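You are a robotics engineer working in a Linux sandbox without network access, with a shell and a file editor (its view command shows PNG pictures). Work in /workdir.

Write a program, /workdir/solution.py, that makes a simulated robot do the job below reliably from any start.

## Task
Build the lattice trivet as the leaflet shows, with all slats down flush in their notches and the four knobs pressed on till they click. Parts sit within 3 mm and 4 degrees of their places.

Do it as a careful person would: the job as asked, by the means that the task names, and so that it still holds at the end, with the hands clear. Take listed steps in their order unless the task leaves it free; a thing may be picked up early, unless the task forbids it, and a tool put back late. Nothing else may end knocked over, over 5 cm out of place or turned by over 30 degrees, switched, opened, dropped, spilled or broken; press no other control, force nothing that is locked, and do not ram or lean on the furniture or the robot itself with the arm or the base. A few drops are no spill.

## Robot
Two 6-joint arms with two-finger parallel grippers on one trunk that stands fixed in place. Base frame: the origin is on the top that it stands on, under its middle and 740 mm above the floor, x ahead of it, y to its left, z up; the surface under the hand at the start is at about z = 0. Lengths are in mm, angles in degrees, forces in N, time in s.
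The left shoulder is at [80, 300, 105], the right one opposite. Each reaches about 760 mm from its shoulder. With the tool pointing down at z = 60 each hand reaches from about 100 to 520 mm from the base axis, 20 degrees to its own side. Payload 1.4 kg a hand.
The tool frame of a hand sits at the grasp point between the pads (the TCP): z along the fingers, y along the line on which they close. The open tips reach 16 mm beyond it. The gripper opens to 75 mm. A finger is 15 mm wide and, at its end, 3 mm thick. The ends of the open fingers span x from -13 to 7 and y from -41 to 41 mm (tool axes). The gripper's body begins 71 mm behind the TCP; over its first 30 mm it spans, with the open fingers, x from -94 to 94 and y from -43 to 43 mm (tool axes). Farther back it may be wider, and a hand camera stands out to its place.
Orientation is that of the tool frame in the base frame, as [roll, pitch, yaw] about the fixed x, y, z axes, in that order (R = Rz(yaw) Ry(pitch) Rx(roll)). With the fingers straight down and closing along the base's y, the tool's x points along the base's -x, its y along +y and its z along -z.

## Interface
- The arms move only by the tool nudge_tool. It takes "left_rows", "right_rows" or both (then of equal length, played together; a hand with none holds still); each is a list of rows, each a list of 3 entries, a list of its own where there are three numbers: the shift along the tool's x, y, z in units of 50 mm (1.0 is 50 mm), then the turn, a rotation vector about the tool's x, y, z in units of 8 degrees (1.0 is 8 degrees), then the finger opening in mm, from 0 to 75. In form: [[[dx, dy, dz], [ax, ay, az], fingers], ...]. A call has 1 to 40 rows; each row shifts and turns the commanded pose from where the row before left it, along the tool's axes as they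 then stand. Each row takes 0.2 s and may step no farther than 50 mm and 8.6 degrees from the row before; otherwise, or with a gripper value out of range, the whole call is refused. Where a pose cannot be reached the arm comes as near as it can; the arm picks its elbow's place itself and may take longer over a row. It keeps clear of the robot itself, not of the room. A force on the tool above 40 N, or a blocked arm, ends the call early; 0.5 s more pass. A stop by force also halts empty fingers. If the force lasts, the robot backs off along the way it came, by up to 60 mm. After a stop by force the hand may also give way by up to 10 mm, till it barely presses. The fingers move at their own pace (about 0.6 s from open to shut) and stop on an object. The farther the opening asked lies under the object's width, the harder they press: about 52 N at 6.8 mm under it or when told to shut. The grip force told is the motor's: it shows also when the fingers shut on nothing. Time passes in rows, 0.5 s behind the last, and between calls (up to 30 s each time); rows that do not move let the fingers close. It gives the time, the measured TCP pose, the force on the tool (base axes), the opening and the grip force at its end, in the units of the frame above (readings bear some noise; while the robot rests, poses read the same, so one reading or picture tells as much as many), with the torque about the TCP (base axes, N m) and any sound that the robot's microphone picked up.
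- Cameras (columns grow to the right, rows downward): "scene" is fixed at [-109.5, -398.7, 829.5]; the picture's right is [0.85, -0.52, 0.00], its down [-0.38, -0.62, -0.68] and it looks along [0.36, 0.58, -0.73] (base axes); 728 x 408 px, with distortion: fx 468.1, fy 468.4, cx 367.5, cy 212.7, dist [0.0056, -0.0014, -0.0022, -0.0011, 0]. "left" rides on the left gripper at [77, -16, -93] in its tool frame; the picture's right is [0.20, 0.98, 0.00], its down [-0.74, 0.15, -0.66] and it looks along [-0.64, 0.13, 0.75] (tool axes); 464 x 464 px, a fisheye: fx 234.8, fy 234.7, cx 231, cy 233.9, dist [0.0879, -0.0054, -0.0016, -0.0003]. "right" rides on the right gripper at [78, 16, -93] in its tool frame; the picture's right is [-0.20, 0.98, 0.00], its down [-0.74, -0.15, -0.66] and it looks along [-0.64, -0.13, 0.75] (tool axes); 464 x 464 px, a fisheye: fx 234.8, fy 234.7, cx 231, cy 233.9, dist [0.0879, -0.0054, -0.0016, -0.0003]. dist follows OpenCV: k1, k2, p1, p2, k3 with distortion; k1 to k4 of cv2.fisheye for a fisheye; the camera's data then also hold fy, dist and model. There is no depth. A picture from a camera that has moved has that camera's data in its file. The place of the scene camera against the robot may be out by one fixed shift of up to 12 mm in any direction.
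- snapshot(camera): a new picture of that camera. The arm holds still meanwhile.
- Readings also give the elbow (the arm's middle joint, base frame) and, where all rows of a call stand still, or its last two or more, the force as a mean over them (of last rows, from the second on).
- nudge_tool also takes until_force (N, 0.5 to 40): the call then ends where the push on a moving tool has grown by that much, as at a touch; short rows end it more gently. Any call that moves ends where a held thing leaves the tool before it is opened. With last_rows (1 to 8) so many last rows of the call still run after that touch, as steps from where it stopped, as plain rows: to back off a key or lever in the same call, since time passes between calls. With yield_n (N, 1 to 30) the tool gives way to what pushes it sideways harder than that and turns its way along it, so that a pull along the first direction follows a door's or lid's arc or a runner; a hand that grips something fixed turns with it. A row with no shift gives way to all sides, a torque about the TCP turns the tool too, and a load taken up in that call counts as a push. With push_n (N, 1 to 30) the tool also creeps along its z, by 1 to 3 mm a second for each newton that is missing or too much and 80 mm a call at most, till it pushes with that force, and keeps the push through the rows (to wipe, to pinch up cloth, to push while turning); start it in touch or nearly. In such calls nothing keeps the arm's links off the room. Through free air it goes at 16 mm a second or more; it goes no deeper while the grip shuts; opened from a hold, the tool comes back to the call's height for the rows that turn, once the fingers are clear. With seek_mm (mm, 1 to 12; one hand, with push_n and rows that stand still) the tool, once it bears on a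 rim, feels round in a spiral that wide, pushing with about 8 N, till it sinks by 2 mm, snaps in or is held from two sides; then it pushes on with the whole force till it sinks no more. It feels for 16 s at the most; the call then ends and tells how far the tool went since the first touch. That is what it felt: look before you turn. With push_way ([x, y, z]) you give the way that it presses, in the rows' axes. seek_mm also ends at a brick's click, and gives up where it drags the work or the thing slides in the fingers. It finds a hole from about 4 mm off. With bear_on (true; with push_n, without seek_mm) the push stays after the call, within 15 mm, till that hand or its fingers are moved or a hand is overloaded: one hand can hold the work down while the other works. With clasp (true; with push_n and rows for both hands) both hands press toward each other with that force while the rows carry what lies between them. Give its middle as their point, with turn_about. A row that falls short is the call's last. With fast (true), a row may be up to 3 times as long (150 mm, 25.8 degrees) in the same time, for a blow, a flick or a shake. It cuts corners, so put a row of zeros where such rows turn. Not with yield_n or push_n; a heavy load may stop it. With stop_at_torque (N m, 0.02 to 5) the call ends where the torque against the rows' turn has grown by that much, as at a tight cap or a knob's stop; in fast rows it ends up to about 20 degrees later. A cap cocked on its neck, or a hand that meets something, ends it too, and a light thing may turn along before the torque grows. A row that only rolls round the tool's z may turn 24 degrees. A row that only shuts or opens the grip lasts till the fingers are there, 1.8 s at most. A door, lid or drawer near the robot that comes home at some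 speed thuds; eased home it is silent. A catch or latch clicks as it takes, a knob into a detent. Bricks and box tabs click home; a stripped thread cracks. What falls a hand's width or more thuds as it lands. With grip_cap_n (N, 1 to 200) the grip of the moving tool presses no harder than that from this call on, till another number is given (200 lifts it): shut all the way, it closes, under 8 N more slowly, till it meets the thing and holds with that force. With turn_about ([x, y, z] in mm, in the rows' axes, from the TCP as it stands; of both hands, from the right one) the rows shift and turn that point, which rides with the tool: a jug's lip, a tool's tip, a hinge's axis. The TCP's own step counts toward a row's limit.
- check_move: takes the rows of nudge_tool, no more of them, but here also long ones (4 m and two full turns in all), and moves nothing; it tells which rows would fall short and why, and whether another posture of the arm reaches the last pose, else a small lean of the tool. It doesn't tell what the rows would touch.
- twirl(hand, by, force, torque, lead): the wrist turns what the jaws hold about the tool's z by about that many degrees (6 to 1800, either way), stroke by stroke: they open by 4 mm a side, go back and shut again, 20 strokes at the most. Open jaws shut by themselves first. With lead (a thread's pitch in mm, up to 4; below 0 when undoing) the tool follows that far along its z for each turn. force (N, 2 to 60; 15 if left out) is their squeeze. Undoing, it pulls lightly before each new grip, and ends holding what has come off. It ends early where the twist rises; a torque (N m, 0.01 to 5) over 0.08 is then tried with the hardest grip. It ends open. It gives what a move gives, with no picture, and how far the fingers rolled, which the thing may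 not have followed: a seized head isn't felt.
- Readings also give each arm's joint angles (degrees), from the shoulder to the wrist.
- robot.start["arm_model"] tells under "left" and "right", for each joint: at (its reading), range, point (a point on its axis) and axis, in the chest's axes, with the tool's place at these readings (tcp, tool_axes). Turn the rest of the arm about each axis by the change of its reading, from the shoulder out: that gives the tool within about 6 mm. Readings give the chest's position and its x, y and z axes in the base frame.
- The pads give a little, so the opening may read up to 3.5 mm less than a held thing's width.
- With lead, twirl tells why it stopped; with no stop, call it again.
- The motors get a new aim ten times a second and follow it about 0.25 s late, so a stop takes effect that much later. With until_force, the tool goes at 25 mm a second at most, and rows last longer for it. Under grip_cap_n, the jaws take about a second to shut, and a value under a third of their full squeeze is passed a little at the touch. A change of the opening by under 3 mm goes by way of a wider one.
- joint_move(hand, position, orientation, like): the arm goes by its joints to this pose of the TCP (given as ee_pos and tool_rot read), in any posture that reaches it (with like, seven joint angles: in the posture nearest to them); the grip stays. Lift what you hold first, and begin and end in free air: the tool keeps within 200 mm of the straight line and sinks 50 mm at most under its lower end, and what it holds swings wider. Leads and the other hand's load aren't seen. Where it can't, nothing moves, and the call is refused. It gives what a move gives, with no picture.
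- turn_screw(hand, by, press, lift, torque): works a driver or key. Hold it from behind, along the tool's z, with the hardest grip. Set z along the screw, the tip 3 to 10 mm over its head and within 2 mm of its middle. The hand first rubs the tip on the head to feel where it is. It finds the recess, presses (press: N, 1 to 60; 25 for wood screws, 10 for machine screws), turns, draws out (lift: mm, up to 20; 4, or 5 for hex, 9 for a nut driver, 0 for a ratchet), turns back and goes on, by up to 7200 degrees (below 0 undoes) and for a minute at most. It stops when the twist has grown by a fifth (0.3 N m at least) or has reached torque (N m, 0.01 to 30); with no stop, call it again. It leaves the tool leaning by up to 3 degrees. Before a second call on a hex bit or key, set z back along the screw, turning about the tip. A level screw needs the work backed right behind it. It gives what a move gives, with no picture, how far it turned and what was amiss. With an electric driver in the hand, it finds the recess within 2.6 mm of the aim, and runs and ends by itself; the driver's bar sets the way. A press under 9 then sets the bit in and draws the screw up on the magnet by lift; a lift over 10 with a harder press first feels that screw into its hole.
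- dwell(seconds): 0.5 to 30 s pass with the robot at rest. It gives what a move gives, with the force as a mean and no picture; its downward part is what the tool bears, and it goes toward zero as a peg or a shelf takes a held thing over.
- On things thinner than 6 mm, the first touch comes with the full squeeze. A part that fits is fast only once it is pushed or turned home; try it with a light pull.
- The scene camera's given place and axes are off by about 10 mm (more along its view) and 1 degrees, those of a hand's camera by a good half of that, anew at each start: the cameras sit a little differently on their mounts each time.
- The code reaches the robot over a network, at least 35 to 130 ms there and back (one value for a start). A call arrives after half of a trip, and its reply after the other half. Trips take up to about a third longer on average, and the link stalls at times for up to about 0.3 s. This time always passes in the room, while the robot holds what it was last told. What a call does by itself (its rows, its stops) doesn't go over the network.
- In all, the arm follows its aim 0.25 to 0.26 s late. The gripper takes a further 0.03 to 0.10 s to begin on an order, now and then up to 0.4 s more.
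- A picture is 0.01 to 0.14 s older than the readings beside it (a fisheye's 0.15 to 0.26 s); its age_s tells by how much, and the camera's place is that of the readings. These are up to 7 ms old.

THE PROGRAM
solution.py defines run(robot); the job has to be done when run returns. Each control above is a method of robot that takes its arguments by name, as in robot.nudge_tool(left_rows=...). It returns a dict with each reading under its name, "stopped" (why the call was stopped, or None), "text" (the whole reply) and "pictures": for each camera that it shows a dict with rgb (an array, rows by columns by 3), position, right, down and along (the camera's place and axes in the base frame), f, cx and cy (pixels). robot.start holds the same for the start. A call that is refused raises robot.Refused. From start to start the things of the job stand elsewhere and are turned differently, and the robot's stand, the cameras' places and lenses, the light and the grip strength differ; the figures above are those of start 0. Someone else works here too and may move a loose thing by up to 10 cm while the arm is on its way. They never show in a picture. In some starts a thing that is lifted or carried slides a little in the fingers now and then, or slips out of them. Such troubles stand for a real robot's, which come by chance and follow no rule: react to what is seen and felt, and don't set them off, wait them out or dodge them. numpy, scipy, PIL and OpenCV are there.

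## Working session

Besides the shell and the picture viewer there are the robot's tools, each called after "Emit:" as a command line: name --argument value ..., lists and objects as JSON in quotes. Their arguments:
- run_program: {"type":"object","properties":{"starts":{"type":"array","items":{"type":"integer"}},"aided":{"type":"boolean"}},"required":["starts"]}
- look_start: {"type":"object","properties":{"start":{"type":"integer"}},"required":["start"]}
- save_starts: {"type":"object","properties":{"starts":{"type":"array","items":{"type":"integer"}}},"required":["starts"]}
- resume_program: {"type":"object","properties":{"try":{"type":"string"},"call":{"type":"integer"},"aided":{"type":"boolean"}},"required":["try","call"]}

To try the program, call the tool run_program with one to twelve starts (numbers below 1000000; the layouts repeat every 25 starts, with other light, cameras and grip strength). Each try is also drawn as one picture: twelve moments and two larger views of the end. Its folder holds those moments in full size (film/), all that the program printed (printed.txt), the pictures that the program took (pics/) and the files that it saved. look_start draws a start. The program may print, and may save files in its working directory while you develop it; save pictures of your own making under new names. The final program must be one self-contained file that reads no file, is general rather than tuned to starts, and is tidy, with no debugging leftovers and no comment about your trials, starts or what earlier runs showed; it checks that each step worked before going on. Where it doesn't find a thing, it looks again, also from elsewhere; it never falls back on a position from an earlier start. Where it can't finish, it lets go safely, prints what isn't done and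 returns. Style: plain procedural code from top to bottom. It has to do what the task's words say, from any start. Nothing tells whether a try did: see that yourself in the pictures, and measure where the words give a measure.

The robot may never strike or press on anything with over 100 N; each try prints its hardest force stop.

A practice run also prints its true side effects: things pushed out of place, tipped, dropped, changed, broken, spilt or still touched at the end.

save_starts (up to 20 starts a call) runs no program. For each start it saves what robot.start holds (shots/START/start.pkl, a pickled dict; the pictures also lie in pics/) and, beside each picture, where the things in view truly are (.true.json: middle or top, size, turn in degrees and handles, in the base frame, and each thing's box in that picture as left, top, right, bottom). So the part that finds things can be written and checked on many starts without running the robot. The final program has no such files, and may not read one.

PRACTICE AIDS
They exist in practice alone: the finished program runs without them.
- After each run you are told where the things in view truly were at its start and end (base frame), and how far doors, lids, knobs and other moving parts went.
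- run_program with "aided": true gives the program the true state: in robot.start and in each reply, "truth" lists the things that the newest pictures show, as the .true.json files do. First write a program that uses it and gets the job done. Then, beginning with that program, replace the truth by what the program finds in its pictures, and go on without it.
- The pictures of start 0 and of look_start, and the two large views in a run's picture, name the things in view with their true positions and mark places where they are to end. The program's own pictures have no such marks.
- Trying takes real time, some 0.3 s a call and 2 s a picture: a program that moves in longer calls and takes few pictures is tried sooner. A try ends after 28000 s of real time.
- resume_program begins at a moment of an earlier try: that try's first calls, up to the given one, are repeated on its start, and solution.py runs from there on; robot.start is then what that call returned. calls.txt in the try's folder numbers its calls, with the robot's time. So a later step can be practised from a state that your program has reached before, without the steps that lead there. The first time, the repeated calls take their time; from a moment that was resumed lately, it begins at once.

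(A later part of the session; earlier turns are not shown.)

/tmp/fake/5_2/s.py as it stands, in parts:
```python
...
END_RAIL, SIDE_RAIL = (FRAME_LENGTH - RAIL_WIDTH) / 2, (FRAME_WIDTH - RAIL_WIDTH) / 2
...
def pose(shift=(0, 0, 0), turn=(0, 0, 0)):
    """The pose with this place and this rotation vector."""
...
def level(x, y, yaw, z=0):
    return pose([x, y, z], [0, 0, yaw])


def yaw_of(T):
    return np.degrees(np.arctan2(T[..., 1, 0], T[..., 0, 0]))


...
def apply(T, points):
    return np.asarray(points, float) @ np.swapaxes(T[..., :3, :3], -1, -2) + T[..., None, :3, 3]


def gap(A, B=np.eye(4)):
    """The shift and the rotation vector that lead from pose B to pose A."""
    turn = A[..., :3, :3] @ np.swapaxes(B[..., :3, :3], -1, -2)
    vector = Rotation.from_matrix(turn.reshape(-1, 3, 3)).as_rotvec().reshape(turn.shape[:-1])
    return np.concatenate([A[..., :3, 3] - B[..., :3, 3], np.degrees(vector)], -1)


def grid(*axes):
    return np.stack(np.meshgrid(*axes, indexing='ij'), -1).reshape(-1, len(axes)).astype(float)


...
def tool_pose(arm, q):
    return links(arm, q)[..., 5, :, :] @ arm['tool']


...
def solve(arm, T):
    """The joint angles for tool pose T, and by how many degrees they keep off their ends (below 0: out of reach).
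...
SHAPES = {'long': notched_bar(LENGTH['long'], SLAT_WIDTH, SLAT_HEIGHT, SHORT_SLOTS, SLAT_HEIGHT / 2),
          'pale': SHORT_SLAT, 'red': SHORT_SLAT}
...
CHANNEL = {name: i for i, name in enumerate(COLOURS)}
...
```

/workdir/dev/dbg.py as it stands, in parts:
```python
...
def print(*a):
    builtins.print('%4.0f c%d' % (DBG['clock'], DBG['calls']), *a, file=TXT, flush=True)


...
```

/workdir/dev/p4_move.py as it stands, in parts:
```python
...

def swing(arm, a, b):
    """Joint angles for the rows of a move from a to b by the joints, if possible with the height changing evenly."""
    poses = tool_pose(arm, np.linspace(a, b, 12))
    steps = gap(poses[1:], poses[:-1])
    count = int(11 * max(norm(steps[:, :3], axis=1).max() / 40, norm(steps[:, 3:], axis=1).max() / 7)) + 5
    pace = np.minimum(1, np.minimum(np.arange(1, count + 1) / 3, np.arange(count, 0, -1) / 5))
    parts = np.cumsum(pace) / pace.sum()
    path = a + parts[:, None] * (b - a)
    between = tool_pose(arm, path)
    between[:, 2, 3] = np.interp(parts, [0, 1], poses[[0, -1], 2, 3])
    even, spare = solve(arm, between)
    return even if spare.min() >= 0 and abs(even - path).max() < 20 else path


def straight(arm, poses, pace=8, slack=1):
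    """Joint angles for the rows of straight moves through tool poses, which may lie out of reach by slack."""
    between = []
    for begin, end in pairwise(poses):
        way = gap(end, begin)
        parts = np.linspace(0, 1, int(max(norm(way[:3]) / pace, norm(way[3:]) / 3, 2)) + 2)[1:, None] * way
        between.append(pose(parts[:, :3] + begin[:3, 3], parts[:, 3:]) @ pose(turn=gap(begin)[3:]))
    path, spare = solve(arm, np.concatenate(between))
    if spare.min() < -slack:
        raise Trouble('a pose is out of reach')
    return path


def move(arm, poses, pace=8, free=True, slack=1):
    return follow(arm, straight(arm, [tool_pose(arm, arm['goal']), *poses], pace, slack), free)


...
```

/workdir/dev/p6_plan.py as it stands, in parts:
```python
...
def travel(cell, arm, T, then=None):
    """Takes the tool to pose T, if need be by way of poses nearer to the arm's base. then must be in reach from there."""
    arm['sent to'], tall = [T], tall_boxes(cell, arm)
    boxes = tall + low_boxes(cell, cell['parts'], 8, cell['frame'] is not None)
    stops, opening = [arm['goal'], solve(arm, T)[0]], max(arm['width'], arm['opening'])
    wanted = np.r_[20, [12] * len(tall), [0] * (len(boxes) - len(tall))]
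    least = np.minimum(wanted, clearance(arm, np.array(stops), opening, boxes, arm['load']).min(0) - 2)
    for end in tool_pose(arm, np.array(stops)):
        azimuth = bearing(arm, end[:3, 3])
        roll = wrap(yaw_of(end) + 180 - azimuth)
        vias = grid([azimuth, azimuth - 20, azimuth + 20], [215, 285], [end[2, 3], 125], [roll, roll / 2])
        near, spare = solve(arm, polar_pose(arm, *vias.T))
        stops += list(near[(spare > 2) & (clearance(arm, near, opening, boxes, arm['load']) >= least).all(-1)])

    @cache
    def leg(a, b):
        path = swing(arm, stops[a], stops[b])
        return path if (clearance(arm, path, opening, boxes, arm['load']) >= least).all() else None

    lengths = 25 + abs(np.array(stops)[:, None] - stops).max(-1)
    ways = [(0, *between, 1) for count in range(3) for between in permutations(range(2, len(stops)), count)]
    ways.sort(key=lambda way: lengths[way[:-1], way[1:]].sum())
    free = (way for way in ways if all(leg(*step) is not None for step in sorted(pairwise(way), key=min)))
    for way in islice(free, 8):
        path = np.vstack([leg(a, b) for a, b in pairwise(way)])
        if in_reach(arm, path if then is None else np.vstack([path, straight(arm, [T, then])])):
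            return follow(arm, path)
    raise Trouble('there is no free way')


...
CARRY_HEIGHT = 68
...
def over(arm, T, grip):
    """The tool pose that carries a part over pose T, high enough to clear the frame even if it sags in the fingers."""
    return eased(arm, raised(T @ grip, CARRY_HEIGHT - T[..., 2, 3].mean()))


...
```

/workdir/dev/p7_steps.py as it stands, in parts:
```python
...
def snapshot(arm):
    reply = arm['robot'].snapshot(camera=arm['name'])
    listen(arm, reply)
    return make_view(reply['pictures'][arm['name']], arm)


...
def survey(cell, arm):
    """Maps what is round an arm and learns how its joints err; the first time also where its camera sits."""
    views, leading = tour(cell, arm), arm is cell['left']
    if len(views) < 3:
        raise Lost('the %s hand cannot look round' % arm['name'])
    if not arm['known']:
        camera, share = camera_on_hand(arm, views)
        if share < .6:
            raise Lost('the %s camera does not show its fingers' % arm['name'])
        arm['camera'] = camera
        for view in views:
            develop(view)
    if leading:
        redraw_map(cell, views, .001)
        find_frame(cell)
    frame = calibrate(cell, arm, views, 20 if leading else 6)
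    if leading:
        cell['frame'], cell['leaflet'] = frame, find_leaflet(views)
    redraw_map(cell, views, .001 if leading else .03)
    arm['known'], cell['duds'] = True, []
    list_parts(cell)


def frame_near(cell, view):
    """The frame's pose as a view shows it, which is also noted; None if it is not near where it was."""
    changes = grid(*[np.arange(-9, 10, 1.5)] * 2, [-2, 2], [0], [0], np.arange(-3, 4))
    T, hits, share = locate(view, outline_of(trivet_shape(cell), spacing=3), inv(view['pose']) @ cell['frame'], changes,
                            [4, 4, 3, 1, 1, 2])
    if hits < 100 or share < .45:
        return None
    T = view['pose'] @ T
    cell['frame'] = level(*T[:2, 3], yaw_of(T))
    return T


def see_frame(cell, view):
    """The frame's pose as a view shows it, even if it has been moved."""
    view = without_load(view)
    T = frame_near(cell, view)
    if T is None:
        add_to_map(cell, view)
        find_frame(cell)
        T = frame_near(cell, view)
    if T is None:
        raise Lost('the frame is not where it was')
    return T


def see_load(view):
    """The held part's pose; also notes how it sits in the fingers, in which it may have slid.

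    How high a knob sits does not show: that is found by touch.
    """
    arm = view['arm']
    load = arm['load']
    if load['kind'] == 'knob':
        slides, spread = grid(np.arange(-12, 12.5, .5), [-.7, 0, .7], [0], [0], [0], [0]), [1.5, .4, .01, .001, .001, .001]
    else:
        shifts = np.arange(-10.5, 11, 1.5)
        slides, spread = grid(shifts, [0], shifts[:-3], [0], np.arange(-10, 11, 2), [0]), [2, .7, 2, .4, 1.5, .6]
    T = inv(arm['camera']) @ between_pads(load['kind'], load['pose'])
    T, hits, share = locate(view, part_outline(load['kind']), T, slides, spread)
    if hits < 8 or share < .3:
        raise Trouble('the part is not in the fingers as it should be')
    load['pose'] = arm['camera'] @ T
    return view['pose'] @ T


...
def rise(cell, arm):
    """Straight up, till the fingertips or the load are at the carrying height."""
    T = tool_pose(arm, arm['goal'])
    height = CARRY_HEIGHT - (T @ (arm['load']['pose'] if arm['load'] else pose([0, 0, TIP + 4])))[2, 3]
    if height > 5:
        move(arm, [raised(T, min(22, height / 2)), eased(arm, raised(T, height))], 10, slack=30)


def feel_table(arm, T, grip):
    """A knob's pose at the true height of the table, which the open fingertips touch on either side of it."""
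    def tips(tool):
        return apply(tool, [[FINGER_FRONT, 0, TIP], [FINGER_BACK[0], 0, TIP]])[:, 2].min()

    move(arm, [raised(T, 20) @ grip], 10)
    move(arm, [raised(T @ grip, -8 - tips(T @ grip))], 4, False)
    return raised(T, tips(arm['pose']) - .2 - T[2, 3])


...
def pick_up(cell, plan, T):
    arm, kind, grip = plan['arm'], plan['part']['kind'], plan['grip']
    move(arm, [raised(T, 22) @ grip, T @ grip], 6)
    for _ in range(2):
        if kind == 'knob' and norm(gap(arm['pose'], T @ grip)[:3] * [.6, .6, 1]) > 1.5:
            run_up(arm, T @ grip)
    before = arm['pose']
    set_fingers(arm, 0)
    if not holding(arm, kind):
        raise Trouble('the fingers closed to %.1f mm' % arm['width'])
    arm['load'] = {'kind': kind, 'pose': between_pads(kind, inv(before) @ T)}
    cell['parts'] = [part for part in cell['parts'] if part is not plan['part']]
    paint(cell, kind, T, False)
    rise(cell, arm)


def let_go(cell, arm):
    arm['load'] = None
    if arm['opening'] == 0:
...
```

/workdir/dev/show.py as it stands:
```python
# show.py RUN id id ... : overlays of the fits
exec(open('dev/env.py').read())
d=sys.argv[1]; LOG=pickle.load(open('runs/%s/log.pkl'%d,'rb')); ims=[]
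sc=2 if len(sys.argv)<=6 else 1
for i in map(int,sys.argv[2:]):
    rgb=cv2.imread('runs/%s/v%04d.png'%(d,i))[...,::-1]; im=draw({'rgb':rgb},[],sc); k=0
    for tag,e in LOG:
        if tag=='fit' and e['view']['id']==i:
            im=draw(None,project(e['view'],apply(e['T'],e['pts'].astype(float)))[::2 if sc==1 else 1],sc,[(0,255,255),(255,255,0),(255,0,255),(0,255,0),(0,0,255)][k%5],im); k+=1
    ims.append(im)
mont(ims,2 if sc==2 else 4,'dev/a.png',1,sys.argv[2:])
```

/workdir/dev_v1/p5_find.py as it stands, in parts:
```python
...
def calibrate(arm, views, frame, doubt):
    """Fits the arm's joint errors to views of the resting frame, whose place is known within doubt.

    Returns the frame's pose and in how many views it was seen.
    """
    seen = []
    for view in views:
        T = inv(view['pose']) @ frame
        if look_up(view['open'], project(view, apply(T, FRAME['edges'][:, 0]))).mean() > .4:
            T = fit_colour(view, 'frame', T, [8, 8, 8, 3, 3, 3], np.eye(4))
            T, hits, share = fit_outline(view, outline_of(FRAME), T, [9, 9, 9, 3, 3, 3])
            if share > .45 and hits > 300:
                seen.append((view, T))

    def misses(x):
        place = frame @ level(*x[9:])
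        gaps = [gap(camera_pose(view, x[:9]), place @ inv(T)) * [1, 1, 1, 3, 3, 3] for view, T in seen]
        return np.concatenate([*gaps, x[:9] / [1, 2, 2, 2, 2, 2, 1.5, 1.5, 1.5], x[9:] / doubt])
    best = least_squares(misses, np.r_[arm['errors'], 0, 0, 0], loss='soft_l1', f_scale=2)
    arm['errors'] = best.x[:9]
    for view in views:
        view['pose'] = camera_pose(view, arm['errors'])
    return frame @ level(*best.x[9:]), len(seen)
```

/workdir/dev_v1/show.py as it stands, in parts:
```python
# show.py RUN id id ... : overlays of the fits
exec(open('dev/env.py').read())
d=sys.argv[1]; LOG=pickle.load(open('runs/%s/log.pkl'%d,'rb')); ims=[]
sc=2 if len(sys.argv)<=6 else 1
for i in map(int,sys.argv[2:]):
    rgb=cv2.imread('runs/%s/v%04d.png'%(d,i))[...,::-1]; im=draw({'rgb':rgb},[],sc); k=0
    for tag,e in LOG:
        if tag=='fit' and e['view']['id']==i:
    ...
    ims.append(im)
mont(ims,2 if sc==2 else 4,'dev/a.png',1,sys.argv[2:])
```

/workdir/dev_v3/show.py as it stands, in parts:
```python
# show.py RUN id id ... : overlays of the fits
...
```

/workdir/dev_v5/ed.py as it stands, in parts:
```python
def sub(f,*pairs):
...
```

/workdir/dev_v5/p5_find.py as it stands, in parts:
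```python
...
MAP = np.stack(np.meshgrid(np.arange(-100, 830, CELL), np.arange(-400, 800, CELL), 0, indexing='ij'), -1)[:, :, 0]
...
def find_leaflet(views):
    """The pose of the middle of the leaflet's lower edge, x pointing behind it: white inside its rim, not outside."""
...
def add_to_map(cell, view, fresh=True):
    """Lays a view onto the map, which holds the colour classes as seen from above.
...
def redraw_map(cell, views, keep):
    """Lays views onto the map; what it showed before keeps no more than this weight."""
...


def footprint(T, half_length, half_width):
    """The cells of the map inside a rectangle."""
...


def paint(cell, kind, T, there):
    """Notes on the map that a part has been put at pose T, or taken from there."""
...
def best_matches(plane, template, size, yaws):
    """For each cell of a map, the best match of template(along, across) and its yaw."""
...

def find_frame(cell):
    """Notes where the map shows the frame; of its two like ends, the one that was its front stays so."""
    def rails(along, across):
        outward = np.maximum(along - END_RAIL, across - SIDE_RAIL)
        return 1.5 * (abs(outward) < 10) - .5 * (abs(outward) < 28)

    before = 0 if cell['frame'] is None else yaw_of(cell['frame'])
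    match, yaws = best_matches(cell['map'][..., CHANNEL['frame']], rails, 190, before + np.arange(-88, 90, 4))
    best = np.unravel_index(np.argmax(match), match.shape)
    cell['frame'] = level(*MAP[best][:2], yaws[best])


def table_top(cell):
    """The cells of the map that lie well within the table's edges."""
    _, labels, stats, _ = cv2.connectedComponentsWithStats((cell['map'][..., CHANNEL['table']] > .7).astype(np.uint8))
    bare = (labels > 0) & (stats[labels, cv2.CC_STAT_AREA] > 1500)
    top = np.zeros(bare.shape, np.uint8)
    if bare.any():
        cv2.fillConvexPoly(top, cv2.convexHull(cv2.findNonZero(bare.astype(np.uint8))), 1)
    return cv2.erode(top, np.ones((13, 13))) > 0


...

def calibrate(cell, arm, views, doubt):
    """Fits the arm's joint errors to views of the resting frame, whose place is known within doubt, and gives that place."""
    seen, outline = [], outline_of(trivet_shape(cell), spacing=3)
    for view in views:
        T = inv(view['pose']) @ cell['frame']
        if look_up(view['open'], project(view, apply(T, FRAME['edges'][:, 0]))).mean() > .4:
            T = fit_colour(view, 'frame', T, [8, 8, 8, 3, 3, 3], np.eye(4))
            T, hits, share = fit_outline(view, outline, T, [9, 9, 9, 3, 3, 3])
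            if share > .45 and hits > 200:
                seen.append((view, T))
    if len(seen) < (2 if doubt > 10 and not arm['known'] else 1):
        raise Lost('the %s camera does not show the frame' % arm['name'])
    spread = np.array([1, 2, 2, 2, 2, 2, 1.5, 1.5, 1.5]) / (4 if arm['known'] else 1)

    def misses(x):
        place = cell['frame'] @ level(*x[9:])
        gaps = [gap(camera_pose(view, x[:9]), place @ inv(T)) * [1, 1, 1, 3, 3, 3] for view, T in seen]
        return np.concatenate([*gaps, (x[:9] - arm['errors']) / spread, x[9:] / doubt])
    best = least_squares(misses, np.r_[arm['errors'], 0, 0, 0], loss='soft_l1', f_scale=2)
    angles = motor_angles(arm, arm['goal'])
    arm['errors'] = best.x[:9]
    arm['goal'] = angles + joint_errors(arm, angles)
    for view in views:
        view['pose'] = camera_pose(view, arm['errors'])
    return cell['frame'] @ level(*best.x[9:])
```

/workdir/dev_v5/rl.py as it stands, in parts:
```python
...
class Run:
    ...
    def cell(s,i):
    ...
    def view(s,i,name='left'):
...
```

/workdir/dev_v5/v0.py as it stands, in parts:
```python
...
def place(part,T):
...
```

```bash
cd /workdir; cat dev/t45.py; cat dev/fake.py
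```

```text
exec(open('dev/rl.py').read())
import os
for d in sorted(glob.glob('runs/01[567]_start*')):
    LOG=pickle.load(open(d+'/log.pkl','rb')); prev=None; out=[]
    for t,e in LOG:
        if t=='state':
            for n in('left','right'):
                l=e['cell'][n].get('load')
                if l: break
            if l and prev and prev[0]['kind']==l['kind']:
                m=gap(inv(prev[0]['pose'])@l['pose']); drop=-m[2]+np.radians(abs(m[4]))*LENGTH[l['kind']]/2*(l['kind']!='knob')
                if drop>5 or abs(m[0])>5: out.append('c%d %s dx%.0f dz%.0f tilt%.0f drop%.0f w%.1f>%.1f'%(e['id'],l['kind'],m[0],m[2],m[4],drop,prev[1],e['cell'][n]['width']))
            prev=(l,e['cell'][n]['width']) if l else None
    print(os.path.basename(d),' | '.join(out)[:330])
# offline stand-in: python3 dev/fake.py LAYOUT [seed] [faults: m(ove) s(lide) d(rop) f(rame)]
import sys,os,pickle,glob,time,json
n=int(sys.argv[1]); seed=int(sys.argv[2]) if len(sys.argv)>2 else 0; faults=sys.argv[3] if len(sys.argv)>3 else ''
src=''.join(open(f).read()+'\n' for f in sorted(glob.glob('/workdir/dev/p[0-9]_*.py')))+open('/workdir/dev/dbg.py').read()
for x in sys.argv[4:]: src+=open('/workdir/dev/'+x).read()
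d='/tmp/fake/%d_%d%s'%(n,seed,faults); os.system('rm -rf '+d); os.makedirs(d); os.chdir(d); open('s.py','w').write(src)
exec(compile(src,d+'/s.py','exec'),globals())
rg=np.random.default_rng(seed*100+n)
LAY=pickle.load(open('/workdir/dev/lay.pkl','rb'))[n]
G=np.array([-.15,-.44]); BR={'table':140,'knob':200,'pale':175,'frame':85,'long':48,'red':45}
RGB={k:BR[k]*np.exp([G[0]+c[0],0,G[1]+c[1]]) for k,c in COLOURS.items()}
LIGHT=np.array([.35,.2,.9])
class Robot:
    class Refused(Exception): pass
    def __init__(s):
        s.start=pickle.load(open('/workdir/shots/%d/start.pkl'%n,'rb')); s.clock=0; s.pics=0
        s.arms={k:make_arm(s,k) for k in('left','right')}
        for k,a in s.arms.items():
            a['errors']=rg.normal(0,[.3,.4,.4,.6,1.8,1.8,.2,.3,.3]); a['camera']=a['given camera']@pose(rg.normal([0,0,9],2.5),rg.normal(0,.3,3)); a['held']=None; a['sound']=''
            p=s.start['pictures'][k]; v,u=np.indices((464,464)); x,y=(u-p['cx'])/p['f'],(v-p['cy'])/p['fy']; r=np.hypot(x,y)+1e-9
            th=np.linspace(0,1.7,400); th=np.interp(r,th*np.polyval([*p['dist'][3::-1],1],th**2),th)
            a['rays']=np.stack([np.sin(th)*x/r,np.sin(th)*y/r,np.cos(th)],-1).astype(np.float32); a['tp']=s.true(a,a['read q'])
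        s.frame=LAY['frame']; s.parts=[dict(kind=p['kind'],pose=p['pose'].copy(),inside=False) for p in LAY['parts']]; s.todo={f:rg.integers(0,13) for f in faults}; s.picks=0
    def true(s,a,q): return tool_pose(a,q+joint_errors(a,q))
    def reply(s,stopped=None):
        r={'stopped':stopped,'clock':s.clock,'text':'ok'}
        for k,a in s.arms.items():
            T=tool_pose(a,a['read q']); r['text']+=a['sound']; r.update({'heard':'snap'} if a['sound'] else {}); a['sound']=''
            r.update({k+'_ee_pos':list(T[:3,3].round(1)),k+'_tool_rot':list(Rotation.from_matrix(T[:3,:3]).as_euler('xyz',degrees=True).round(1)),k+'_grip_width':a['width'],k+'_contact_force':[0,0,round(a.get('F',0),1)]})
        return r
    def check_move(s,**k): return {'text':'fine'}
    def joint_move(s,hand,position,orientation,like):
        s.arms[hand]['aim']=pose(position,np.degrees(Rotation.from_euler('xyz',orientation,degrees=True).as_rotvec())); s.clock+=.9; return s.reply()
    def place_of(s,p,T):
        best=None
        for kind,pl in JOBS:
            if kind!=p['kind']: continue
            for h in (np.eye(4),HALF_TURN):
                t=s.frame@pl@h; m=gap(inv(t)@T)
                if kind=='knob': m[3:]=0
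                if best is None or norm(m[:2])+abs(m[5])<norm(best[1][:2])+abs(best[1][5]): best=t,m
        return best
    def support(s,p,T):
        t,m=s.place_of(p,T); k=p['kind']; rim=8 if k=='knob' else 20
        loc=apply(inv(s.frame)@T,grid(np.linspace(-.5,.5,21)*LENGTH[k],[0],[0]))
        if not((abs(loc[:,0])<128)&(abs(loc[:,1])<103)).any(): p['inside']=False; return T,max(0,-T[2,3])
        if m[2]>rim: p['inside']=False; return T,0
        if not p['inside']:
            p['inside']=(norm(m[:2])<2.2) if k=='knob' else (at_ends(k,m)[0]<1.5 and abs(m[0])<10)
            if not p['inside']: return T,rim-m[2]
        floor=0
        if k in('pale','red'):
            off=max([abs(s.place_of(o,o['pose'])[1][0]) for o in s.parts if o['kind']=='long' and o['inside']]+[0])
            if (abs(m[0])>1.7 and p.get('z',20)>9) or off>1.5: floor=10
        p['z']=max(m[2],floor)
        if k=='knob': return pose([*(t[:2,3]-T[:2,3]),0])@T,max(0,-m[2])
        return t@pose([m[0] if k=='long' or p['z']>9 else np.clip(m[0],-.5,.5),np.clip(m[1],-.3,.3),m[2]],[m[3],m[4],np.clip(m[5],-.05,.05)]),max(0,floor-m[2])
    def row(s,a,row):
        if norm(row[0])>1.001 or norm(row[1])>8.6/8: raise s.Refused('row too long %s'%row)
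        a['aim']=a['aim']@pose(np.array(row[0])*50,np.array(row[1])*8); cmd,sp=solve(a,a['aim'])
        if sp<-3: print('FAKE out of reach',sp)
        q=a.get('free',a['read q']); band=np.array([.55,.7,.7,.8,.9,.8]); e=cmd-q; moving=abs(e)>band+.12
        a['free']=q=np.where(moving,cmd-np.sign(e)*(band+rg.normal(0,.09,6)),q); T=s.true(a,q); a['F']=0; p=a['held']
        if p:
            P,up=s.support(p,T@a['rel']); p['pose']=raised(P,up); T=p['pose']@inv(a['rel']); a['F']=up*1.1; q=motor_angles(a,solve(a,T)[0])
            if p['kind']=='knob' and p['inside'] and a['F']>9 and not p.get('click') and s.place_of(p,p['pose'])[1][2]<1: p['click']=True; a['sound']='\nheard: snap'
        low=apply(T,grid([7,-3.9],[-a['width']/2,a['width']/2],[17.1]))[:,2].min()
        if low<0: T=raised(T,-low); q=motor_angles(a,solve(a,raised(T,.12*low))[0]); a['F']=-low*1.1
        a['read q']=q; a['tp']=T; s.clock+=.2
        if p and p['pose'][2,3]>35 and rg.random()<.08:
            if s.todo.get('s',99)<s.picks: del s.todo['s']; a['rel']=pose([rg.normal(0,3),0,rg.normal(2,2)],[0,rg.normal(0,3)*(p['kind']!='knob'),0])@a['rel']; print('FAKE slide')
            if s.todo.get('d',99)<s.picks: del s.todo['d']; print('FAKE drop'); s.drop(a); a['width']=0; return 'the held thing left the tool'
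        if not p and row[2]>0:
            near=min(s.parts,key=lambda o:norm(o['pose'][:3,3]-T[:3,3]))
            if s.todo.get('m',99)<=s.picks and T[2,3]<100 and norm(near['pose'][:3,3]-T[:3,3])<110 and not near['inside']:
                for _ in range(200):
                    P=pose([*rg.uniform(-70,70,2),0])@near['pose']; sp=lambda k,P:apply(P,grid(np.linspace(-.5,.5,21)*LENGTH[k],[0],[0]))
                    if all(norm(sp(near['kind'],P)[:,None]-sp(o['kind'],o['pose']),axis=2).min()>25 for o in s.parts if o is not near) and s.support(dict(near),P)[1]==0 and apply(inv(LAY['leaflet']),sp(near['kind'],P))[:,0].max()<-15 and distance(s.arms['left'],sp(near['kind'],P)).min()>120: near['pose']=P; print('FAKE moved',near['kind']); del s.todo['m']; break
        if p and s.todo.get('f',99)<s.picks and 150<norm(T[:2,3]-s.frame[:2,3])<220:
            M=pose([*rg.uniform(-35,5,2),0]); s.frame=M@s.frame; del s.todo['f']; print('FAKE frame moved',M[:2,3])
            for o in s.parts:
                if o['inside']: o['pose']=M@o['pose']
        if p and row[2]>a['width']+1: s.drop(a)
        if not a['held']:
            for o in s.parts:
                w=21 if o['kind']=='knob' else 12; pad=apply(inv(o['pose'])@T,[[0,0,10]])[0]
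                if row[2]<w<a['width'] and abs(pad[0])<LENGTH[o['kind']]/2-3 and 0<pad[2]<24 and abs(pad[1])<(a['width']-w)/2:
                    a['held']=o; a['rel']=between_pads(o['kind'],inv(T)@o['pose']); a['width']=w-.7; s.picks+=1; print('FAKE gripped at',pad); break
            else: a['width']=row[2]
        pts=apply(T,hand_points(a,a['width']))
        if pts[:,2].min()<-2: print('FAKE hand in table',pts[:,2].min())
        if a['F']>40: return 'force'
    def drop(s,a):
        p=a['held']; a['held']=None; t,m=s.place_of(p,p['pose'])
        if p['inside'] and m[2]<19:
            P,up=s.support(p,t@pose([m[0],m[1],0])); p['pose']=raised(P,up)
        else:
            P=level(*p['pose'][:2,3],yaw_of(p['pose'])); print('FAKE released at height',p['pose'][2,3]); p['pose']=raised(P,28*(s.support(dict(p),P)[1]>0)); p['inside']=False
    def nudge_tool(s,left_rows=None,right_rows=None):
        a=s.arms['left' if left_rows else 'right']; s.clock+=.6; assert len(left_rows or right_rows)<=40; json.dumps(left_rows or right_rows)
        for row in left_rows or right_rows:
            why=s.row(a,row)
            if why: a['aim']=tool_pose(a,a['read q']); return s.reply(why)
        return s.reply()
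    def snapshot(s,camera):
        a=s.arms[camera]; pic=dict(s.start['pictures'][camera]); C=a['tp']@a['camera']; view=dict(pic,pose=C); s.pics+=1
        D=a['rays']@C[:3,:3].T.astype(np.float32); eye=C[:3,3]; depth=np.where(D[...,2]<-.01,-eye[2]/np.minimum(D[...,2],-.01),1e5); im=np.where((depth<1100)[...,None],RGB['table'],[70,70,80]).astype(np.float32); isheld=np.zeros(depth.shape,bool)
        def window(T,lo,hi):
            px=pixels_of(view,apply(T,grid(*[np.linspace(lo[i],hi[i],2+int((hi[i]-lo[i])/25)) for i in range(3)]))); u0,v0=np.clip(px.min(0)-3,0,464).astype(int); u1,v1=np.clip(px.max(0)+4,0,464).astype(int); return np.s_[v0:v1,u0:u1]
        def put(w,t,hit,N,col,held):
            hit=hit&(t<depth[w])&(t>0); depth[w][hit]=t[hit]; im[w][hit]=col*(.55+.45*np.clip(N[hit]@LIGHT,-.3,1))[:,None]; isheld[w][hit]=held
        def boxes(T,bs,col,held=False):
            e=apply(inv(T),[eye])[0].astype(np.float32)
            for lo,hi in np.float32(bs):
                w=window(T,lo,hi); d=D[w]@T[:3,:3].astype(np.float32)+1e-9
                if d.size==0: continue
                A,B=(lo-e)/d,(hi-e)/d; en=np.minimum(A,B); ex=np.maximum(A,B); t=np.maximum(np.maximum(en[...,0],en[...,1]),en[...,2])
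                put(w,t,t<np.minimum(np.minimum(ex[...,0],ex[...,1]),ex[...,2]),(-np.sign(d)*(en==t[...,None]))@T[:3,:3].T,col,held)
        boxes(s.frame,FRAME['boxes'],RGB['frame']); boxes(LAY['leaflet']@SHEET,[[[0,-210,0],[2,210,297]]],RGB['knob']*1.2)
        for p in s.parts:
            if p['kind']!='knob': boxes(p['pose'],SHAPES[p['kind']]['boxes'],RGB[p['kind']],p is a['held']); continue
            w=window(p['pose'],[-11,-11,0],[11,11,22]); M=p['pose'][:3,:3]/KNOB_AXES; c=(apply(p['pose'],[KNOB_MIDDLE])[0]-eye)@M; d=D[w]@M; A=(d*d).sum(-1); b=d@c; disc=b*b-A*(c@c-1); t=(b-np.sqrt(disc.clip(0)))/A
            put(w,t,disc>0,(d*t[...,None]-c)@p['pose'][:3,:3].T*.5+[0,0,.5],RGB['knob'],p is a['held'])
        im2=im.copy()
        for side in(-1,1):
            f,b=finger_lines(a['width'],side); m=np.zeros((464*4,464*4),np.uint8)
            for i in range(5):
                c=np.vstack([f[i:i+2],b[i:i+2],f[i:i+2]*[1,0,1]+[0,side*a['width']/2,0]])
                cv2.fillPoly(m,[cv2.convexHull(np.round((project(view,apply(inv(a['camera']),c))+.5)*4-.5).astype(np.int32))],255)
            m=cv2.resize(m,(464,464),interpolation=cv2.INTER_AREA)[...,None]/255; im2=im2*(1-m)+m*25
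        im2[isheld]=im[isheld]; pic['rgb']=np.clip(blurred(im2,.7)+rg.normal(0,1.5,im.shape),0,255).astype(np.uint8); s.clock+=.15
        return {'pictures':{camera:pic},'text':'','stopped':None}
R=Robot(); t=time.time()
def _true_err(kind,T,view):
    a=R.arms[view['arm']['name']]; Tt=a['tp']@a['camera']@inv(view['pose'])@T
    c=[gap(inv(p['pose']@h)@Tt) for p in R.parts if p['kind']==kind for h in (np.eye(4),HALF_TURN)]
    m=min(c,key=lambda m:norm(m)); return m*([1]*3+[kind!='knob']*3)
traced('measure',lambda r,view,kind,*a: r is not None and print('  TRUE measure',_true_err(kind,r,view)))
traced('see_load',lambda r,view: print('  TRUE load',_true_err(view['arm']['load']['kind'],r,view)))
traced('see_placed',lambda r,cell,view,kind,place: r is not None and print('  TRUE placed',_true_err(kind,r[0],view)))
traced('survey',lambda r,cell,arm: print('  TRUE errors',R.arms[arm['name']]['errors'],'camera err',gap(arm['camera'],R.arms[arm['name']]['camera']),'frame err',gap(cell['frame'],R.frame)))
if os.environ.get('JOBS'): JOBS_ALL=JOBS; _run=lambda robot:[build(c,*j) for c in [set_up(robot)] for j in eval(os.environ['JOBS'])]
run(R)
ok=[p['inside'] and norm(R.place_of(p,p['pose'])[1][:3])<2 for p in R.parts]
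builtins.print('layout',n,faults,'done %d/13'%sum(ok),'clock %.0f pics %d cpu %.0f'%(R.clock,R.pics,time.time()-t),'|',os.popen("grep -h 'FAKE [hosdmf]\\|part: \\|Error' log.txt | cut -c1-90 | head -8 | tr '\\n' ';'").read())
```

```bash
cd /workdir; export OMP_NUM_THREADS=1 OPENBLAS_NUM_THREADS=1; sed -i "s#runs/01\[567\]_start\*#runs/0[12][056789]_start*#" dev/t45.py; python3 dev/t45.py | awk 'NF>1' | cut -c1-260; python3 dev/show.py 020_start42 123
```

```text
015_start0 c54 long dx1 dz1 tilt-4 drop9 w11.1>11.1 | c372 knob dx-6 dz-0 tilt-0 drop0 w19.1>19.1
015_start1 c72 long dx1 dz2 tilt-5 drop8 w11.4>11.4 | c100 long dx1 dz-6 tilt-1 drop8 w11.2>11.2 | c146 long dx-38 dz10 tilt-27 drop49 w10.9>11.4 | c322 knob dx-9 dz28 tilt14 drop-28 w19.9>20.1 | c351 knob dx-6 dz8 tilt-0 drop-8 w20.4>20.4
015_start10 c214 pale dx30 dz-11 tilt9 drop26 w11.5>11.0 | c279 red dx31 dz-13 tilt9 drop29 w11.6>10.7 | c329 knob dx-6 dz10 tilt-0 drop-10 w20.0>20.0 | c370 knob dx5 dz-3 tilt0 drop3 w21.7>21.7
015_start13 c43 knob dx-9 dz9 tilt-0 drop-9 w19.7>19.7 | c81 knob dx6 dz-2 tilt-26 drop2 w20.5>19.9 | c123 knob dx9 dz-2 tilt-30 drop2 w20.7>18.2 | c127 knob dx-10 dz3 tilt-0 drop-3 w18.2>18.1 | c151 knob dx-8 dz2 tilt-0 drop-2 w20.6>20.6 | c266 long dx1 dz1 t
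015_start2 c60 long dx-0 dz-1 tilt3 drop8 w11.2>11.2 | c105 long dx9 dz-4 tilt0 drop5 w11.3>11.3 | c149 long dx-34 dz9 tilt-20 drop34 w10.9>11.4
015_start20 c43 knob dx-6 dz7 tilt0 drop-7 w20.7>20.7 | c335 long dx3 dz25 tilt-44 drop71 w10.8>11.1 | c359 pale dx-3 dz-3 tilt3 drop8 w10.9>10.9 | c421 red dx4 dz-6 tilt-9 drop21 w11.2>11.2
015_start21 c161 long dx76 dz-1 tilt4 drop10 w11.3>10.6
015_start23 c109 long dx-35 dz10 tilt-20 drop34 w11.0>11.2 | c118 long dx1 dz1 tilt-4 drop8 w11.2>11.2 | c158 long dx-9 dz-1 tilt1 drop2 w11.2>11.2 | c168 long dx1 dz-5 tilt2 drop9 w11.2>11.2 | c261 red dx-2 dz-2 tilt3 drop6 w10.9>10.9 | c363 knob dx-6 dz6 til
015_start3 c70 knob dx-6 dz10 tilt-0 drop-10 w20.6>20.6 | c231 long dx2 dz-2 tilt-2 drop6 w11.4>11.4
015_start5 c218 red dx-0 dz-0 tilt-3 drop5 w11.2>11.2 | c274 red dx31 dz-12 tilt9 drop28 w11.4>11.1 | c325 knob dx-5 dz5 tilt-0 drop-5 w20.3>20.3
015_start7 c369 long dx1 dz1 tilt-3 drop6 w11.4>11.4 | c376 long dx0 dz2 tilt-3 drop5 w11.4>11.4 | c378 long dx1 dz0 tilt-3 drop7 w11.4>11.4 | c380 long dx1 dz-0 tilt-2 drop5 w11.4>11.4 | c403 long dx1 dz1 tilt-4 drop7 w11.0>11.0 | c405 long dx1 dz0 tilt-2 dro
015_start8 c207 pale dx-5 dz2 tilt-0 drop-2 w10.9>10.9 | c364 red dx30 dz-12 tilt10 drop29 w11.1>10.8 | c452 knob dx1 dz-7 tilt-0 drop7 w20.5>20.5
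016_start11 c187 long dx4 dz0 tilt-11 drop24 w10.8>10.8 | c194 long dx1 dz3 tilt-5 drop8 w10.8>10.8 | c305 red dx-0 dz-3 tilt3 drop7 w11.1>11.1
016_start12 c217 pale dx-8 dz5 tilt0 drop-5 w10.9>10.9 | c302 red dx-0 dz-3 tilt2 drop6 w11.1>11.1 | c333 red dx-41 dz-2 tilt7 drop13 w11.6>11.2
016_start14 c158 pale dx-5 dz4 tilt0 drop-4 w10.9>10.9 | c160 pale dx-1 dz-1 tilt5 drop10 w10.9>10.9 | c162 pale dx1 dz-3 tilt5 drop11 w10.9>11.0 | c164 pale dx-2 dz-3 tilt5 drop12 w11.0>11.4 | c166 pale dx-3 dz-2 tilt6 drop12 w11.4>11.1
016_start16 c78 long dx0 dz2 tilt-5 drop8 w11.2>11.2 | c161 long dx-35 dz15 tilt-28 drop46 w11.1>11.5 | c440 knob dx6 dz3 tilt-36 drop-3 w17.9>20.2
016_start17 c43 long dx0 dz-2 tilt2 drop5 w10.9>10.8 | c85 long dx-1 dz-1 tilt5 drop11 w11.2>11.2 | c197 pale dx-7 dz6 tilt4 drop1 w11.5>11.4 | c245 pale dx-0 dz-3 tilt2 drop7 w11.2>11.2 | c282 red dx0 dz-1 tilt-3 drop6 w10.9>10.9
016_start18 c229 pale dx30 dz-12 tilt9 drop27 w11.4>11.2 | c297 red dx27 dz-10 tilt10 drop27 w11.6>11.0
016_start19 c267 pale dx119 dz-2 tilt-7 drop15 w10.9>10.8
016_start22 c177 long dx-35 dz5 tilt-12 drop21 w11.6>11.3 | c188 long dx1 dz3 tilt-5 drop9 w11.3>11.3 | c503 knob dx6 dz-4 tilt-38 drop4 w20.2>19.3
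016_start24 c99 long dx3 dz-3 tilt-2 drop8 w10.8>10.8 | c124 long dx3 dz-3 tilt-2 drop7 w11.0>11.0 | c164 long dx-5 dz3 tilt2 drop1 w11.4>11.4 | c191 long dx-0 dz-1 tilt2 drop7 w11.3>11.3 | c233 long dx-80 dz2 tilt-11 drop23 w11.1>11.4 | c242 long dx3 dz-2 til
016_start4 c92 long dx-1 dz1 tilt3 drop5 w11.5>11.5 | c211 long dx-78 dz7 tilt-12 drop20 w11.2>11.5 | c318 red dx-1 dz-2 tilt2 drop5 w11.2>11.2 | c464 knob dx5 dz3 tilt-39 drop-3 w19.8>20.3
016_start6 c203 red dx-1 dz-3 tilt2 drop5 w11.4>11.4
016_start9 c214 pale dx-2 dz-5 tilt3 drop11 w11.3>11.3 | c260 pale dx-36 dz-2 tilt-2 drop6 w11.4>11.0 | c498 red dx27 dz-17 tilt14 drop42 w11.2>11.0
017_start14 c280 red dx36 dz-6 tilt1 drop7 w11.4>10.9 | c361 knob dx-6 dz0 tilt-0 drop-0 w20.3>20.3
017_start19 c98 long dx0 dz1 tilt-4 drop9 w11.2>11.3 | c107 long dx-1 dz-0 tilt4 drop10 w11.3>11.3 | c288 red dx0 dz-10 tilt6 drop21 w11.2>11.2 | c362 red dx32 dz-13 tilt9 drop28 w11.2>10.9
017_start26 c183 long dx-0 dz-0 tilt2 drop6 w11.3>11.3 | c243 long dx-34 dz16 tilt-28 drop46 w11.4>11.3 | c443 red dx114 dz-4 tilt-4 drop10 w11.7>11.1 | c470 red dx-0 dz-3 tilt2 drop6 w10.8>10.8
017_start27 c50 long dx-0 dz-1 tilt3 drop8 w11.2>11.2 | c235 long dx5 dz14 tilt-31 drop54 w11.2>11.3 | c537 knob dx6 dz2 tilt-46 drop-2 w19.7>20.6
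017_start35 c224 pale dx31 dz-13 tilt9 drop29 w11.3>11.1 | c228 pale dx-6 dz3 tilt1 drop-1 w11.1>11.1 | c301 red dx28 dz-14 tilt9 drop30 w11.5>10.9
017_start38 c50 long dx1 dz2 tilt-6 drop10 w11.1>11.1 | c177 long dx-32 dz15 tilt-28 drop46 w11.0>11.6 | c495 knob dx5 dz1 tilt-49 drop-1 w20.5>20.0
017_start4 c214 long dx1 dz2 tilt-4 drop7 w11.4>11.4 | c221 long dx1 dz2 tilt-6 drop10 w11.4>11.1 | c274 long dx-78 dz6 tilt-12 drop21 w11.3>11.2 | c555 knob dx7 dz2 tilt-49 drop-2 w19.7>20.1
017_start40 c48 long dx-1 dz0 tilt4 drop8 w11.1>11.1 | c114 long dx-3 dz-8 tilt3 drop15 w10.8>10.8 | c272 pale dx30 dz-13 tilt10 drop30 w11.1>11.3 | c351 red dx29 dz-13 tilt9 drop29 w11.2>10.7
017_start45 c48 long dx1 dz1 tilt-5 drop9 w11.1>11.1 | c142 long dx1 dz19 tilt-44 drop77 w11.3>11.4 | c268 red dx3 dz-3 tilt-11 drop22 w11.2>11.2
017_start46 c143 long dx73 dz-5 tilt12 drop32 w11.3>11.6 | c173 pale dx-6 dz5 tilt2 drop-1 w11.4>11.4 | c203 pale dx-1 dz-3 tilt3 drop8 w10.9>10.9 | c309 red dx30 dz-14 tilt9 drop30 w11.2>11.1
017_start47 c161 long dx-36 dz2 tilt-11 drop23 w11.2>11.2
018_start26 c123 long dx4 dz14 tilt-23 drop37 w11.3>11.1 | c193 long dx-36 dz7 tilt-20 drop36 w11.4>11.6 | c378 red dx27 dz-17 tilt14 drop42 w11.2>11.0 | c534 knob dx8 dz3 tilt-51 drop-3 w20.5>20.5
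018_start28 c74 long dx-1 dz-2 tilt5 drop12 w11.5>11.5 | c76 long dx1 dz1 tilt-3 drop6 w11.5>11.5 | c81 long dx-1 dz-1 tilt4 drop9 w11.5>11.5 | c147 long dx-1 dz-1 tilt4 drop9 w11.3>11.3 | c175 pale dx1 dz-1 tilt4 drop7 w10.8>10.8 | c231 pale dx-6 dz2 tilt1 dr
018_start29 c66 long dx1 dz-13 tilt1 drop15 w10.5>10.5 | c68 long dx0 dz-4 tilt2 drop8 w10.5>10.5 | c75 long dx-4 dz3 tilt5 drop8 w10.5>10.5 | c177 long dx-77 dz5 tilt-12 drop22 w11.4>11.1 | c337 red dx24 dz-21 tilt20 drop55 w11.6>11.0 | c442 knob dx7 dz7 tilt
018_start30 c429 pale dx37 dz-1 tilt-4 drop8 w11.4>11.2 | c471 pale dx2 dz-8 tilt4 drop15 w11.1>11.0 | c552 red dx34 dz-8 tilt1 drop9 w11.5>10.9
018_start32 c85 long dx1 dz3 tilt-7 drop12 w11.5>11.5
018_start41 c171 long dx-77 dz9 tilt-12 drop17 w11.2>11.2 | c194 long dx1 dz1 tilt-5 drop9 w11.2>11.2 | c443 knob dx-7 dz0 tilt-0 drop-0 w20.5>20.5 | c472 knob dx8 dz3 tilt15 drop-3 w20.5>20.2 | c745 knob dx-8 dz-0 tilt0 drop0 w20.5>20.5
018_start45 c141 long dx2 dz20 tilt-44 drop75 w11.0>11.3 | c263 red dx3 dz-3 tilt-11 drop21 w11.1>11.0 | c371 knob dx10 dz3 tilt-48 drop-3 w20.1>20.7 | c414 knob dx8 dz3 tilt-45 drop-3 w20.6>20.6
018_start47 c286 red dx25 dz-15 tilt14 drop40 w11.3>10.9 | c420 knob dx9 dz3 tilt-49 drop-3 w20.4>20.4
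018_start49 c71 long dx-0 dz-3 tilt1 drop5 w11.3>10.8 | c157 long dx-1 dz-1 tilt3 drop8 w11.2>11.2 | c233 long dx-77 dz4 tilt-12 drop22 w11.2>11.3 | c364 red dx-1 dz-3 tilt4 drop9 w11.0>11.0 | c497 knob dx9 dz8 tilt-48 drop-8 w20.2>20.2
018_start63 c115 long dx-2 dz-0 tilt4 drop9 w11.2>11.3 | c187 long dx-35 dz8 tilt-19 drop35 w11.3>11.2 | c196 long dx-1 dz-1 tilt3 drop8 w11.2>11.2 | c382 knob dx5 dz-1 tilt-31 drop1 w20.6>20.4 | c432 knob dx7 dz2 tilt-39 drop-2 w20.6>20.5 | c477 knob dx9 dz6 
020_start28 c178 pale dx-5 dz0 tilt2 drop4 w10.9>10.9 | c235 red dx-1 dz-2 tilt4 drop9 w11.4>11.1
020_start30 c50 long dx0 dz0 tilt2 drop5 w11.0>11.0 | c226 pale dx34 dz-3 tilt-4 drop9 w11.5>11.1 | c308 red dx33 dz-7 tilt4 drop14 w11.7>11.1
020_start32 c123 long dx4 dz1 tilt-11 drop23 w11.2>11.2 | c209 pale dx-5 dz2 tilt2 drop1 w11.0>11.0 | c263 red dx-1 dz-2 tilt2 drop6 w11.3>11.3 | c300 red dx5 dz1 tilt-0 drop-0 w11.1>11.1
020_start33 c289 red dx32 dz-11 tilt9 drop27 w11.5>11.1
020_start34 c183 pale dx-1 dz-1 tilt3 drop6 w11.1>11.1 | c296 red dx28 dz-16 tilt15 drop41 w11.1>11.1
020_start36 c104 long dx5 dz-5 tilt-11 drop28 w11.2>11.2 | c241 red dx-37 dz0 tilt-0 drop-0 w0.0>10.9
020_start37 c181 pale dx3 dz-4 tilt-3 drop10 w11.4>10.9 | c183 pale dx-4 dz-1 tilt10 drop18 w10.9>10.8 | c293 red dx-76 dz2 tilt-14 drop22 w11.3>11.4
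020_start39 c271 red dx33 dz-10 tilt9 drop25 w11.3>11.0
020_start41 c178 long dx-34 dz8 tilt-20 drop35 w11.2>11.3 | c416 knob dx6 dz5 tilt-36 drop-5 w19.8>19.6 | c456 knob dx8 dz4 tilt-48 drop-4 w19.7>20.7
020_start42 c56 long dx1 dz2 tilt-5 drop10 w11.3>11.3 | c67 long dx1 dz3 tilt-7 drop11 w11.3>11.3 | c246 long dx0 dz0 tilt-4 drop7 w11.1>11.4 | c304 long dx-39 dz4 tilt11 drop19 w11.4>11.3 | c351 long dx-3 dz-1 tilt3 drop8 w11.3>11.2 | c451 long dx1 dz8 tilt-1
020_start43 c239 pale dx31 dz-12 tilt9 drop27 w11.3>11.0 | c243 pale dx-5 dz1 tilt0 drop-1 w11.0>11.0 | c267 red dx0 dz-5 tilt1 drop7 w10.9>10.9 | c315 red dx21 dz-20 tilt20 drop55 w11.1>11.0 | c340 red dx-1 dz-3 tilt3 drop8 w11.0>10.9
020_start44 c283 red dx33 dz-11 tilt9 drop26 w11.5>11.2
```

```bash
cd /workdir; export OMP_NUM_THREADS=1 OPENBLAS_NUM_THREADS=1; rm -rf dev_v6; mkdir dev_v6; cp dev/p[0-9]_*.py dev/dbg.py dev_v6/
python3 - <<'E'
import sys; sys.path.insert(0,'/workdir/dev')
from ed import *
between('p4_move.py','def swing','def straight','''def swing(arm, a, b):
    """Joint angles for the rows of a move from a to b by the joints, if possible with the height changing evenly.

    A load goes in an arch, so that it clears everything even if it slides in the fingers on the way.
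    """
    poses = tool_pose(arm, np.linspace(a, b, 12))
    steps = gap(poses[1:], poses[:-1])
    length = 11 * max(norm(steps[:, :3], axis=1).max(), 5.7 * norm(steps[:, 3:], axis=1).max())
    count = int(length / 40) + 5
    pace = np.minimum(1, np.minimum(np.arange(1, count + 1) / 3, np.arange(count, 0, -1) / 5))
    parts = np.cumsum(pace) / pace.sum()
    path = a + parts[:, None] * (b - a)
    between, even = tool_pose(arm, path), np.interp(parts, [0, 1], poses[[0, -1], 2, 3])
    for top in (120, 110, 100, 0) if arm['load'] else (0,):
        between[:, 2, 3] = even + np.minimum(top - even, .4 * length * np.minimum(parts, 1 - parts)).clip(0)
        arched, spare = solve(arm, between)
        if spare.min() >= 0 and abs(arched - path).max() < 20:
            return arched
    return path


''')
sub('p6_plan.py',("[215, 285], [end[2, 3], 125], [roll, roll / 2])","[215, 285], [end[2, 3] + 20 * bool(arm['load']), 125], [roll, roll / 2])"))
between('p5_find.py','def find_frame','def table_top','''def find_frame(cell, turn=88, shift=2000):
    """Where the map shows the frame, which has turned and shifted by no more than this since it was seen last."""
    def rails(along, across):
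        outward = np.maximum(along - END_RAIL, across - SIDE_RAIL)
        return 1.5 * (abs(outward) < 10) - .5 * (abs(outward) < 28)

    before = np.eye(4) if cell['frame'] is None else cell['frame']
    match, yaws = best_matches(cell['map'][..., CHANNEL['frame']], rails, 190, yaw_of(before) + np.arange(-turn, turn + 1, 4))
    best = np.unravel_index(np.argmax(match * footprint(before, shift, shift)), match.shape)
    return level(*MAP[best][:2], yaws[best])


''')
sub('p5_find.py',('''def calibrate(cell, arm, views, doubt):
    """Fits the arm's joint errors to views of the resting frame, whose place is known within doubt, and gives that place."""''',
'''def calibrate(cell, arm, views, frame, doubt):
    """Fits the arm's joint errors to views of the frame, whose pose is known within doubt, and gives a better pose."""'''),
("T = inv(view['pose']) @ cell['frame']\n        if look_up","T = inv(view['pose']) @ frame\n        if look_up"),
("place = cell['frame'] @ level(*x[9:])","place = frame @ level(*x[9:])"),
("return cell['frame'] @ level(*best.x[9:])","return frame @ level(*best.x[9:])"))
sub('p7_steps.py',('''        redraw_map(cell, views, .001)
        find_frame(cell)
    frame = calibrate(cell, arm, views, 20 if leading else 6)
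    if leading:
        cell['frame'], cell['leaflet'] = frame, find_leaflet(views)
''','''        redraw_map(cell, views, .001)
        cell['frame'] = calibrate(cell, arm, views, find_frame(cell), 20)
        cell['leaflet'] = find_leaflet(views)
    else:
        calibrate(cell, arm, views, cell['frame'], 6)
'''),
('''def frame_near(cell, view):
    """The frame's pose as a view shows it, which is also noted; None if it is not near where it was."""''',
'''def frame_near(cell, view, guess):
    """The frame's pose as a view shows it, which is also noted; None if it is not near the guess."""'''),
("""inv(view['pose']) @ cell['frame'], changes,
                            [4, 4, 3, 1, 1, 2])""","""inv(view['pose']) @ guess, changes, [4, 4, 3, 1, 1, 2])"""),
('''    T = frame_near(cell, view)
    if T is None:
        add_to_map(cell, view)
        find_frame(cell)
        T = frame_near(cell, view)
''','''    T = frame_near(cell, view, cell['frame'])
    if T is None:
        sketch = dict(cell, map=0 * cell['map'], weight=0 * cell['weight'])
        add_to_map(sketch, view)
        T = frame_near(cell, view, find_frame(sketch, 40, 120))
'''),
("        frame_near(cell, view)\n\n    def same","        frame_near(cell, view, cell['frame'])\n\n    def same"),
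('''        shifts = np.arange(-10.5, 11, 1.5)
        slides, spread = grid(shifts, [0], shifts[:-3], [0], np.arange(-10, 11, 2), [0]), [2, .7, 2, .4, 1.5, .6]
''','''        pad = pose(apply(inv(load['pose']), [[0, 0, 9]])[0])
        slides = grid(np.arange(-10.5, 11, 1.5), [0], np.arange(-13.5, 7, 1.5), [0], np.arange(-22, 23, 2), [0])
        slides, spread = gap(pad @ pose(slides[:, :3], slides[:, 3:]) @ inv(pad)), [2, .7, 2, .4, 1.5, .6]
'''),
('''    paint(cell, kind, T, False)
    rise(cell, arm)
''','''    paint(cell, kind, T, False)
    rise(cell, arm)
    if kind != 'knob':
        with suppress(Trouble):
            right_load(arm)
'''),
('''def feel_table(''','''def right_load(arm):
    """Looks at a lifted slat and, if it has slid in the fingers, turns the hand so that it hangs level and high again."""
    T = see_load(snapshot(arm))
    if apply(T, SHAPES[arm['load']['kind']]['edges'])[..., 2].min() < CARRY_HEIGHT - 12:
        move(arm, [over(arm, level(*T[:2, 3], yaw_of(T)), inv(arm['load']['pose']))], 10, slack=30)


def feel_table('''))
E
cat > /tmp/t50.py <<'E'
exec(open('dev/rl.py').read())
R=Run('020_start42'); c=copy.deepcopy(R.cell(121)) if 0 else R.cell(121)
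c['map']=np.zeros(MAP.shape[:2]+(6,),np.float32); c['weight']=np.zeros(MAP.shape[:2]+(1,))
v=R.view(123); 
import time;t=time.time()
T=see_load(v); print('load',gap(T), c['left']['load']['pose'].round(2), time.time()-t)
t=time.time(); T=see_frame(c,v); print('frame',gap(T),time.time()-t)
E
python3 /tmp/t50.py; cat dev/env.py
```

```text
load [274.95 232.42  54.9   14.6   11.39 -87.73] [[ -0.96   0.01  -0.28 -16.63]
 [  0.01   1.     0.    -0.17]
 [  0.28  -0.    -0.96  35.38]
 [  0.     0.     0.     1.  ]] 0.5785870552062988
frame [ 182.04  188.82    1.28   -0.97    0.43 -111.56] 1.3639001846313477
import sys,glob,json,pickle,time; sys.path.insert(0,'dev')
for f in sorted(glob.glob('dev/p[0-9]_*.py')): exec(compile(open(f).read(),f,'exec'),globals())
from mont import mont
np.set_printoptions(precision=2, suppress=True, linewidth=200)
def draw(view,uv,scale=2,col=(0,255,255),im=None):
    if im is None: im=cv2.resize(np.ascontiguousarray(view['rgb'][...,::-1]).astype(np.uint8),None,fx=scale,fy=scale,interpolation=cv2.INTER_CUBIC)
    for u,v in np.reshape(uv,(-1,2)):
        x,y=int(round((u+.5)*scale-.5)),int(round((v+.5)*scale-.5))
        if 0<=x<im.shape[1] and 0<=y<im.shape[0]: im[y,x]=col; im[y,min(x+1,im.shape[1]-1)]=col
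    return im
def truth(n):
    th={}
    for k in (n%25,n%25+25):
        for f in glob.glob('shots/%d/pics/*.true.json'%k):
            for t in json.load(open(f))['things']: th[(t['name'],tuple(t['centre']))]=t
    for d in glob.glob('runs/011_start*'):
        if int(d.split('start')[1])%25==n%25:
            for tag,e in pickle.load(open(d+'/log.pkl','rb'))[:9]:
                for t in (e.get('truth') or []): th[(t['name'],tuple(t['centre']))]=t
    return list(th.values())
```

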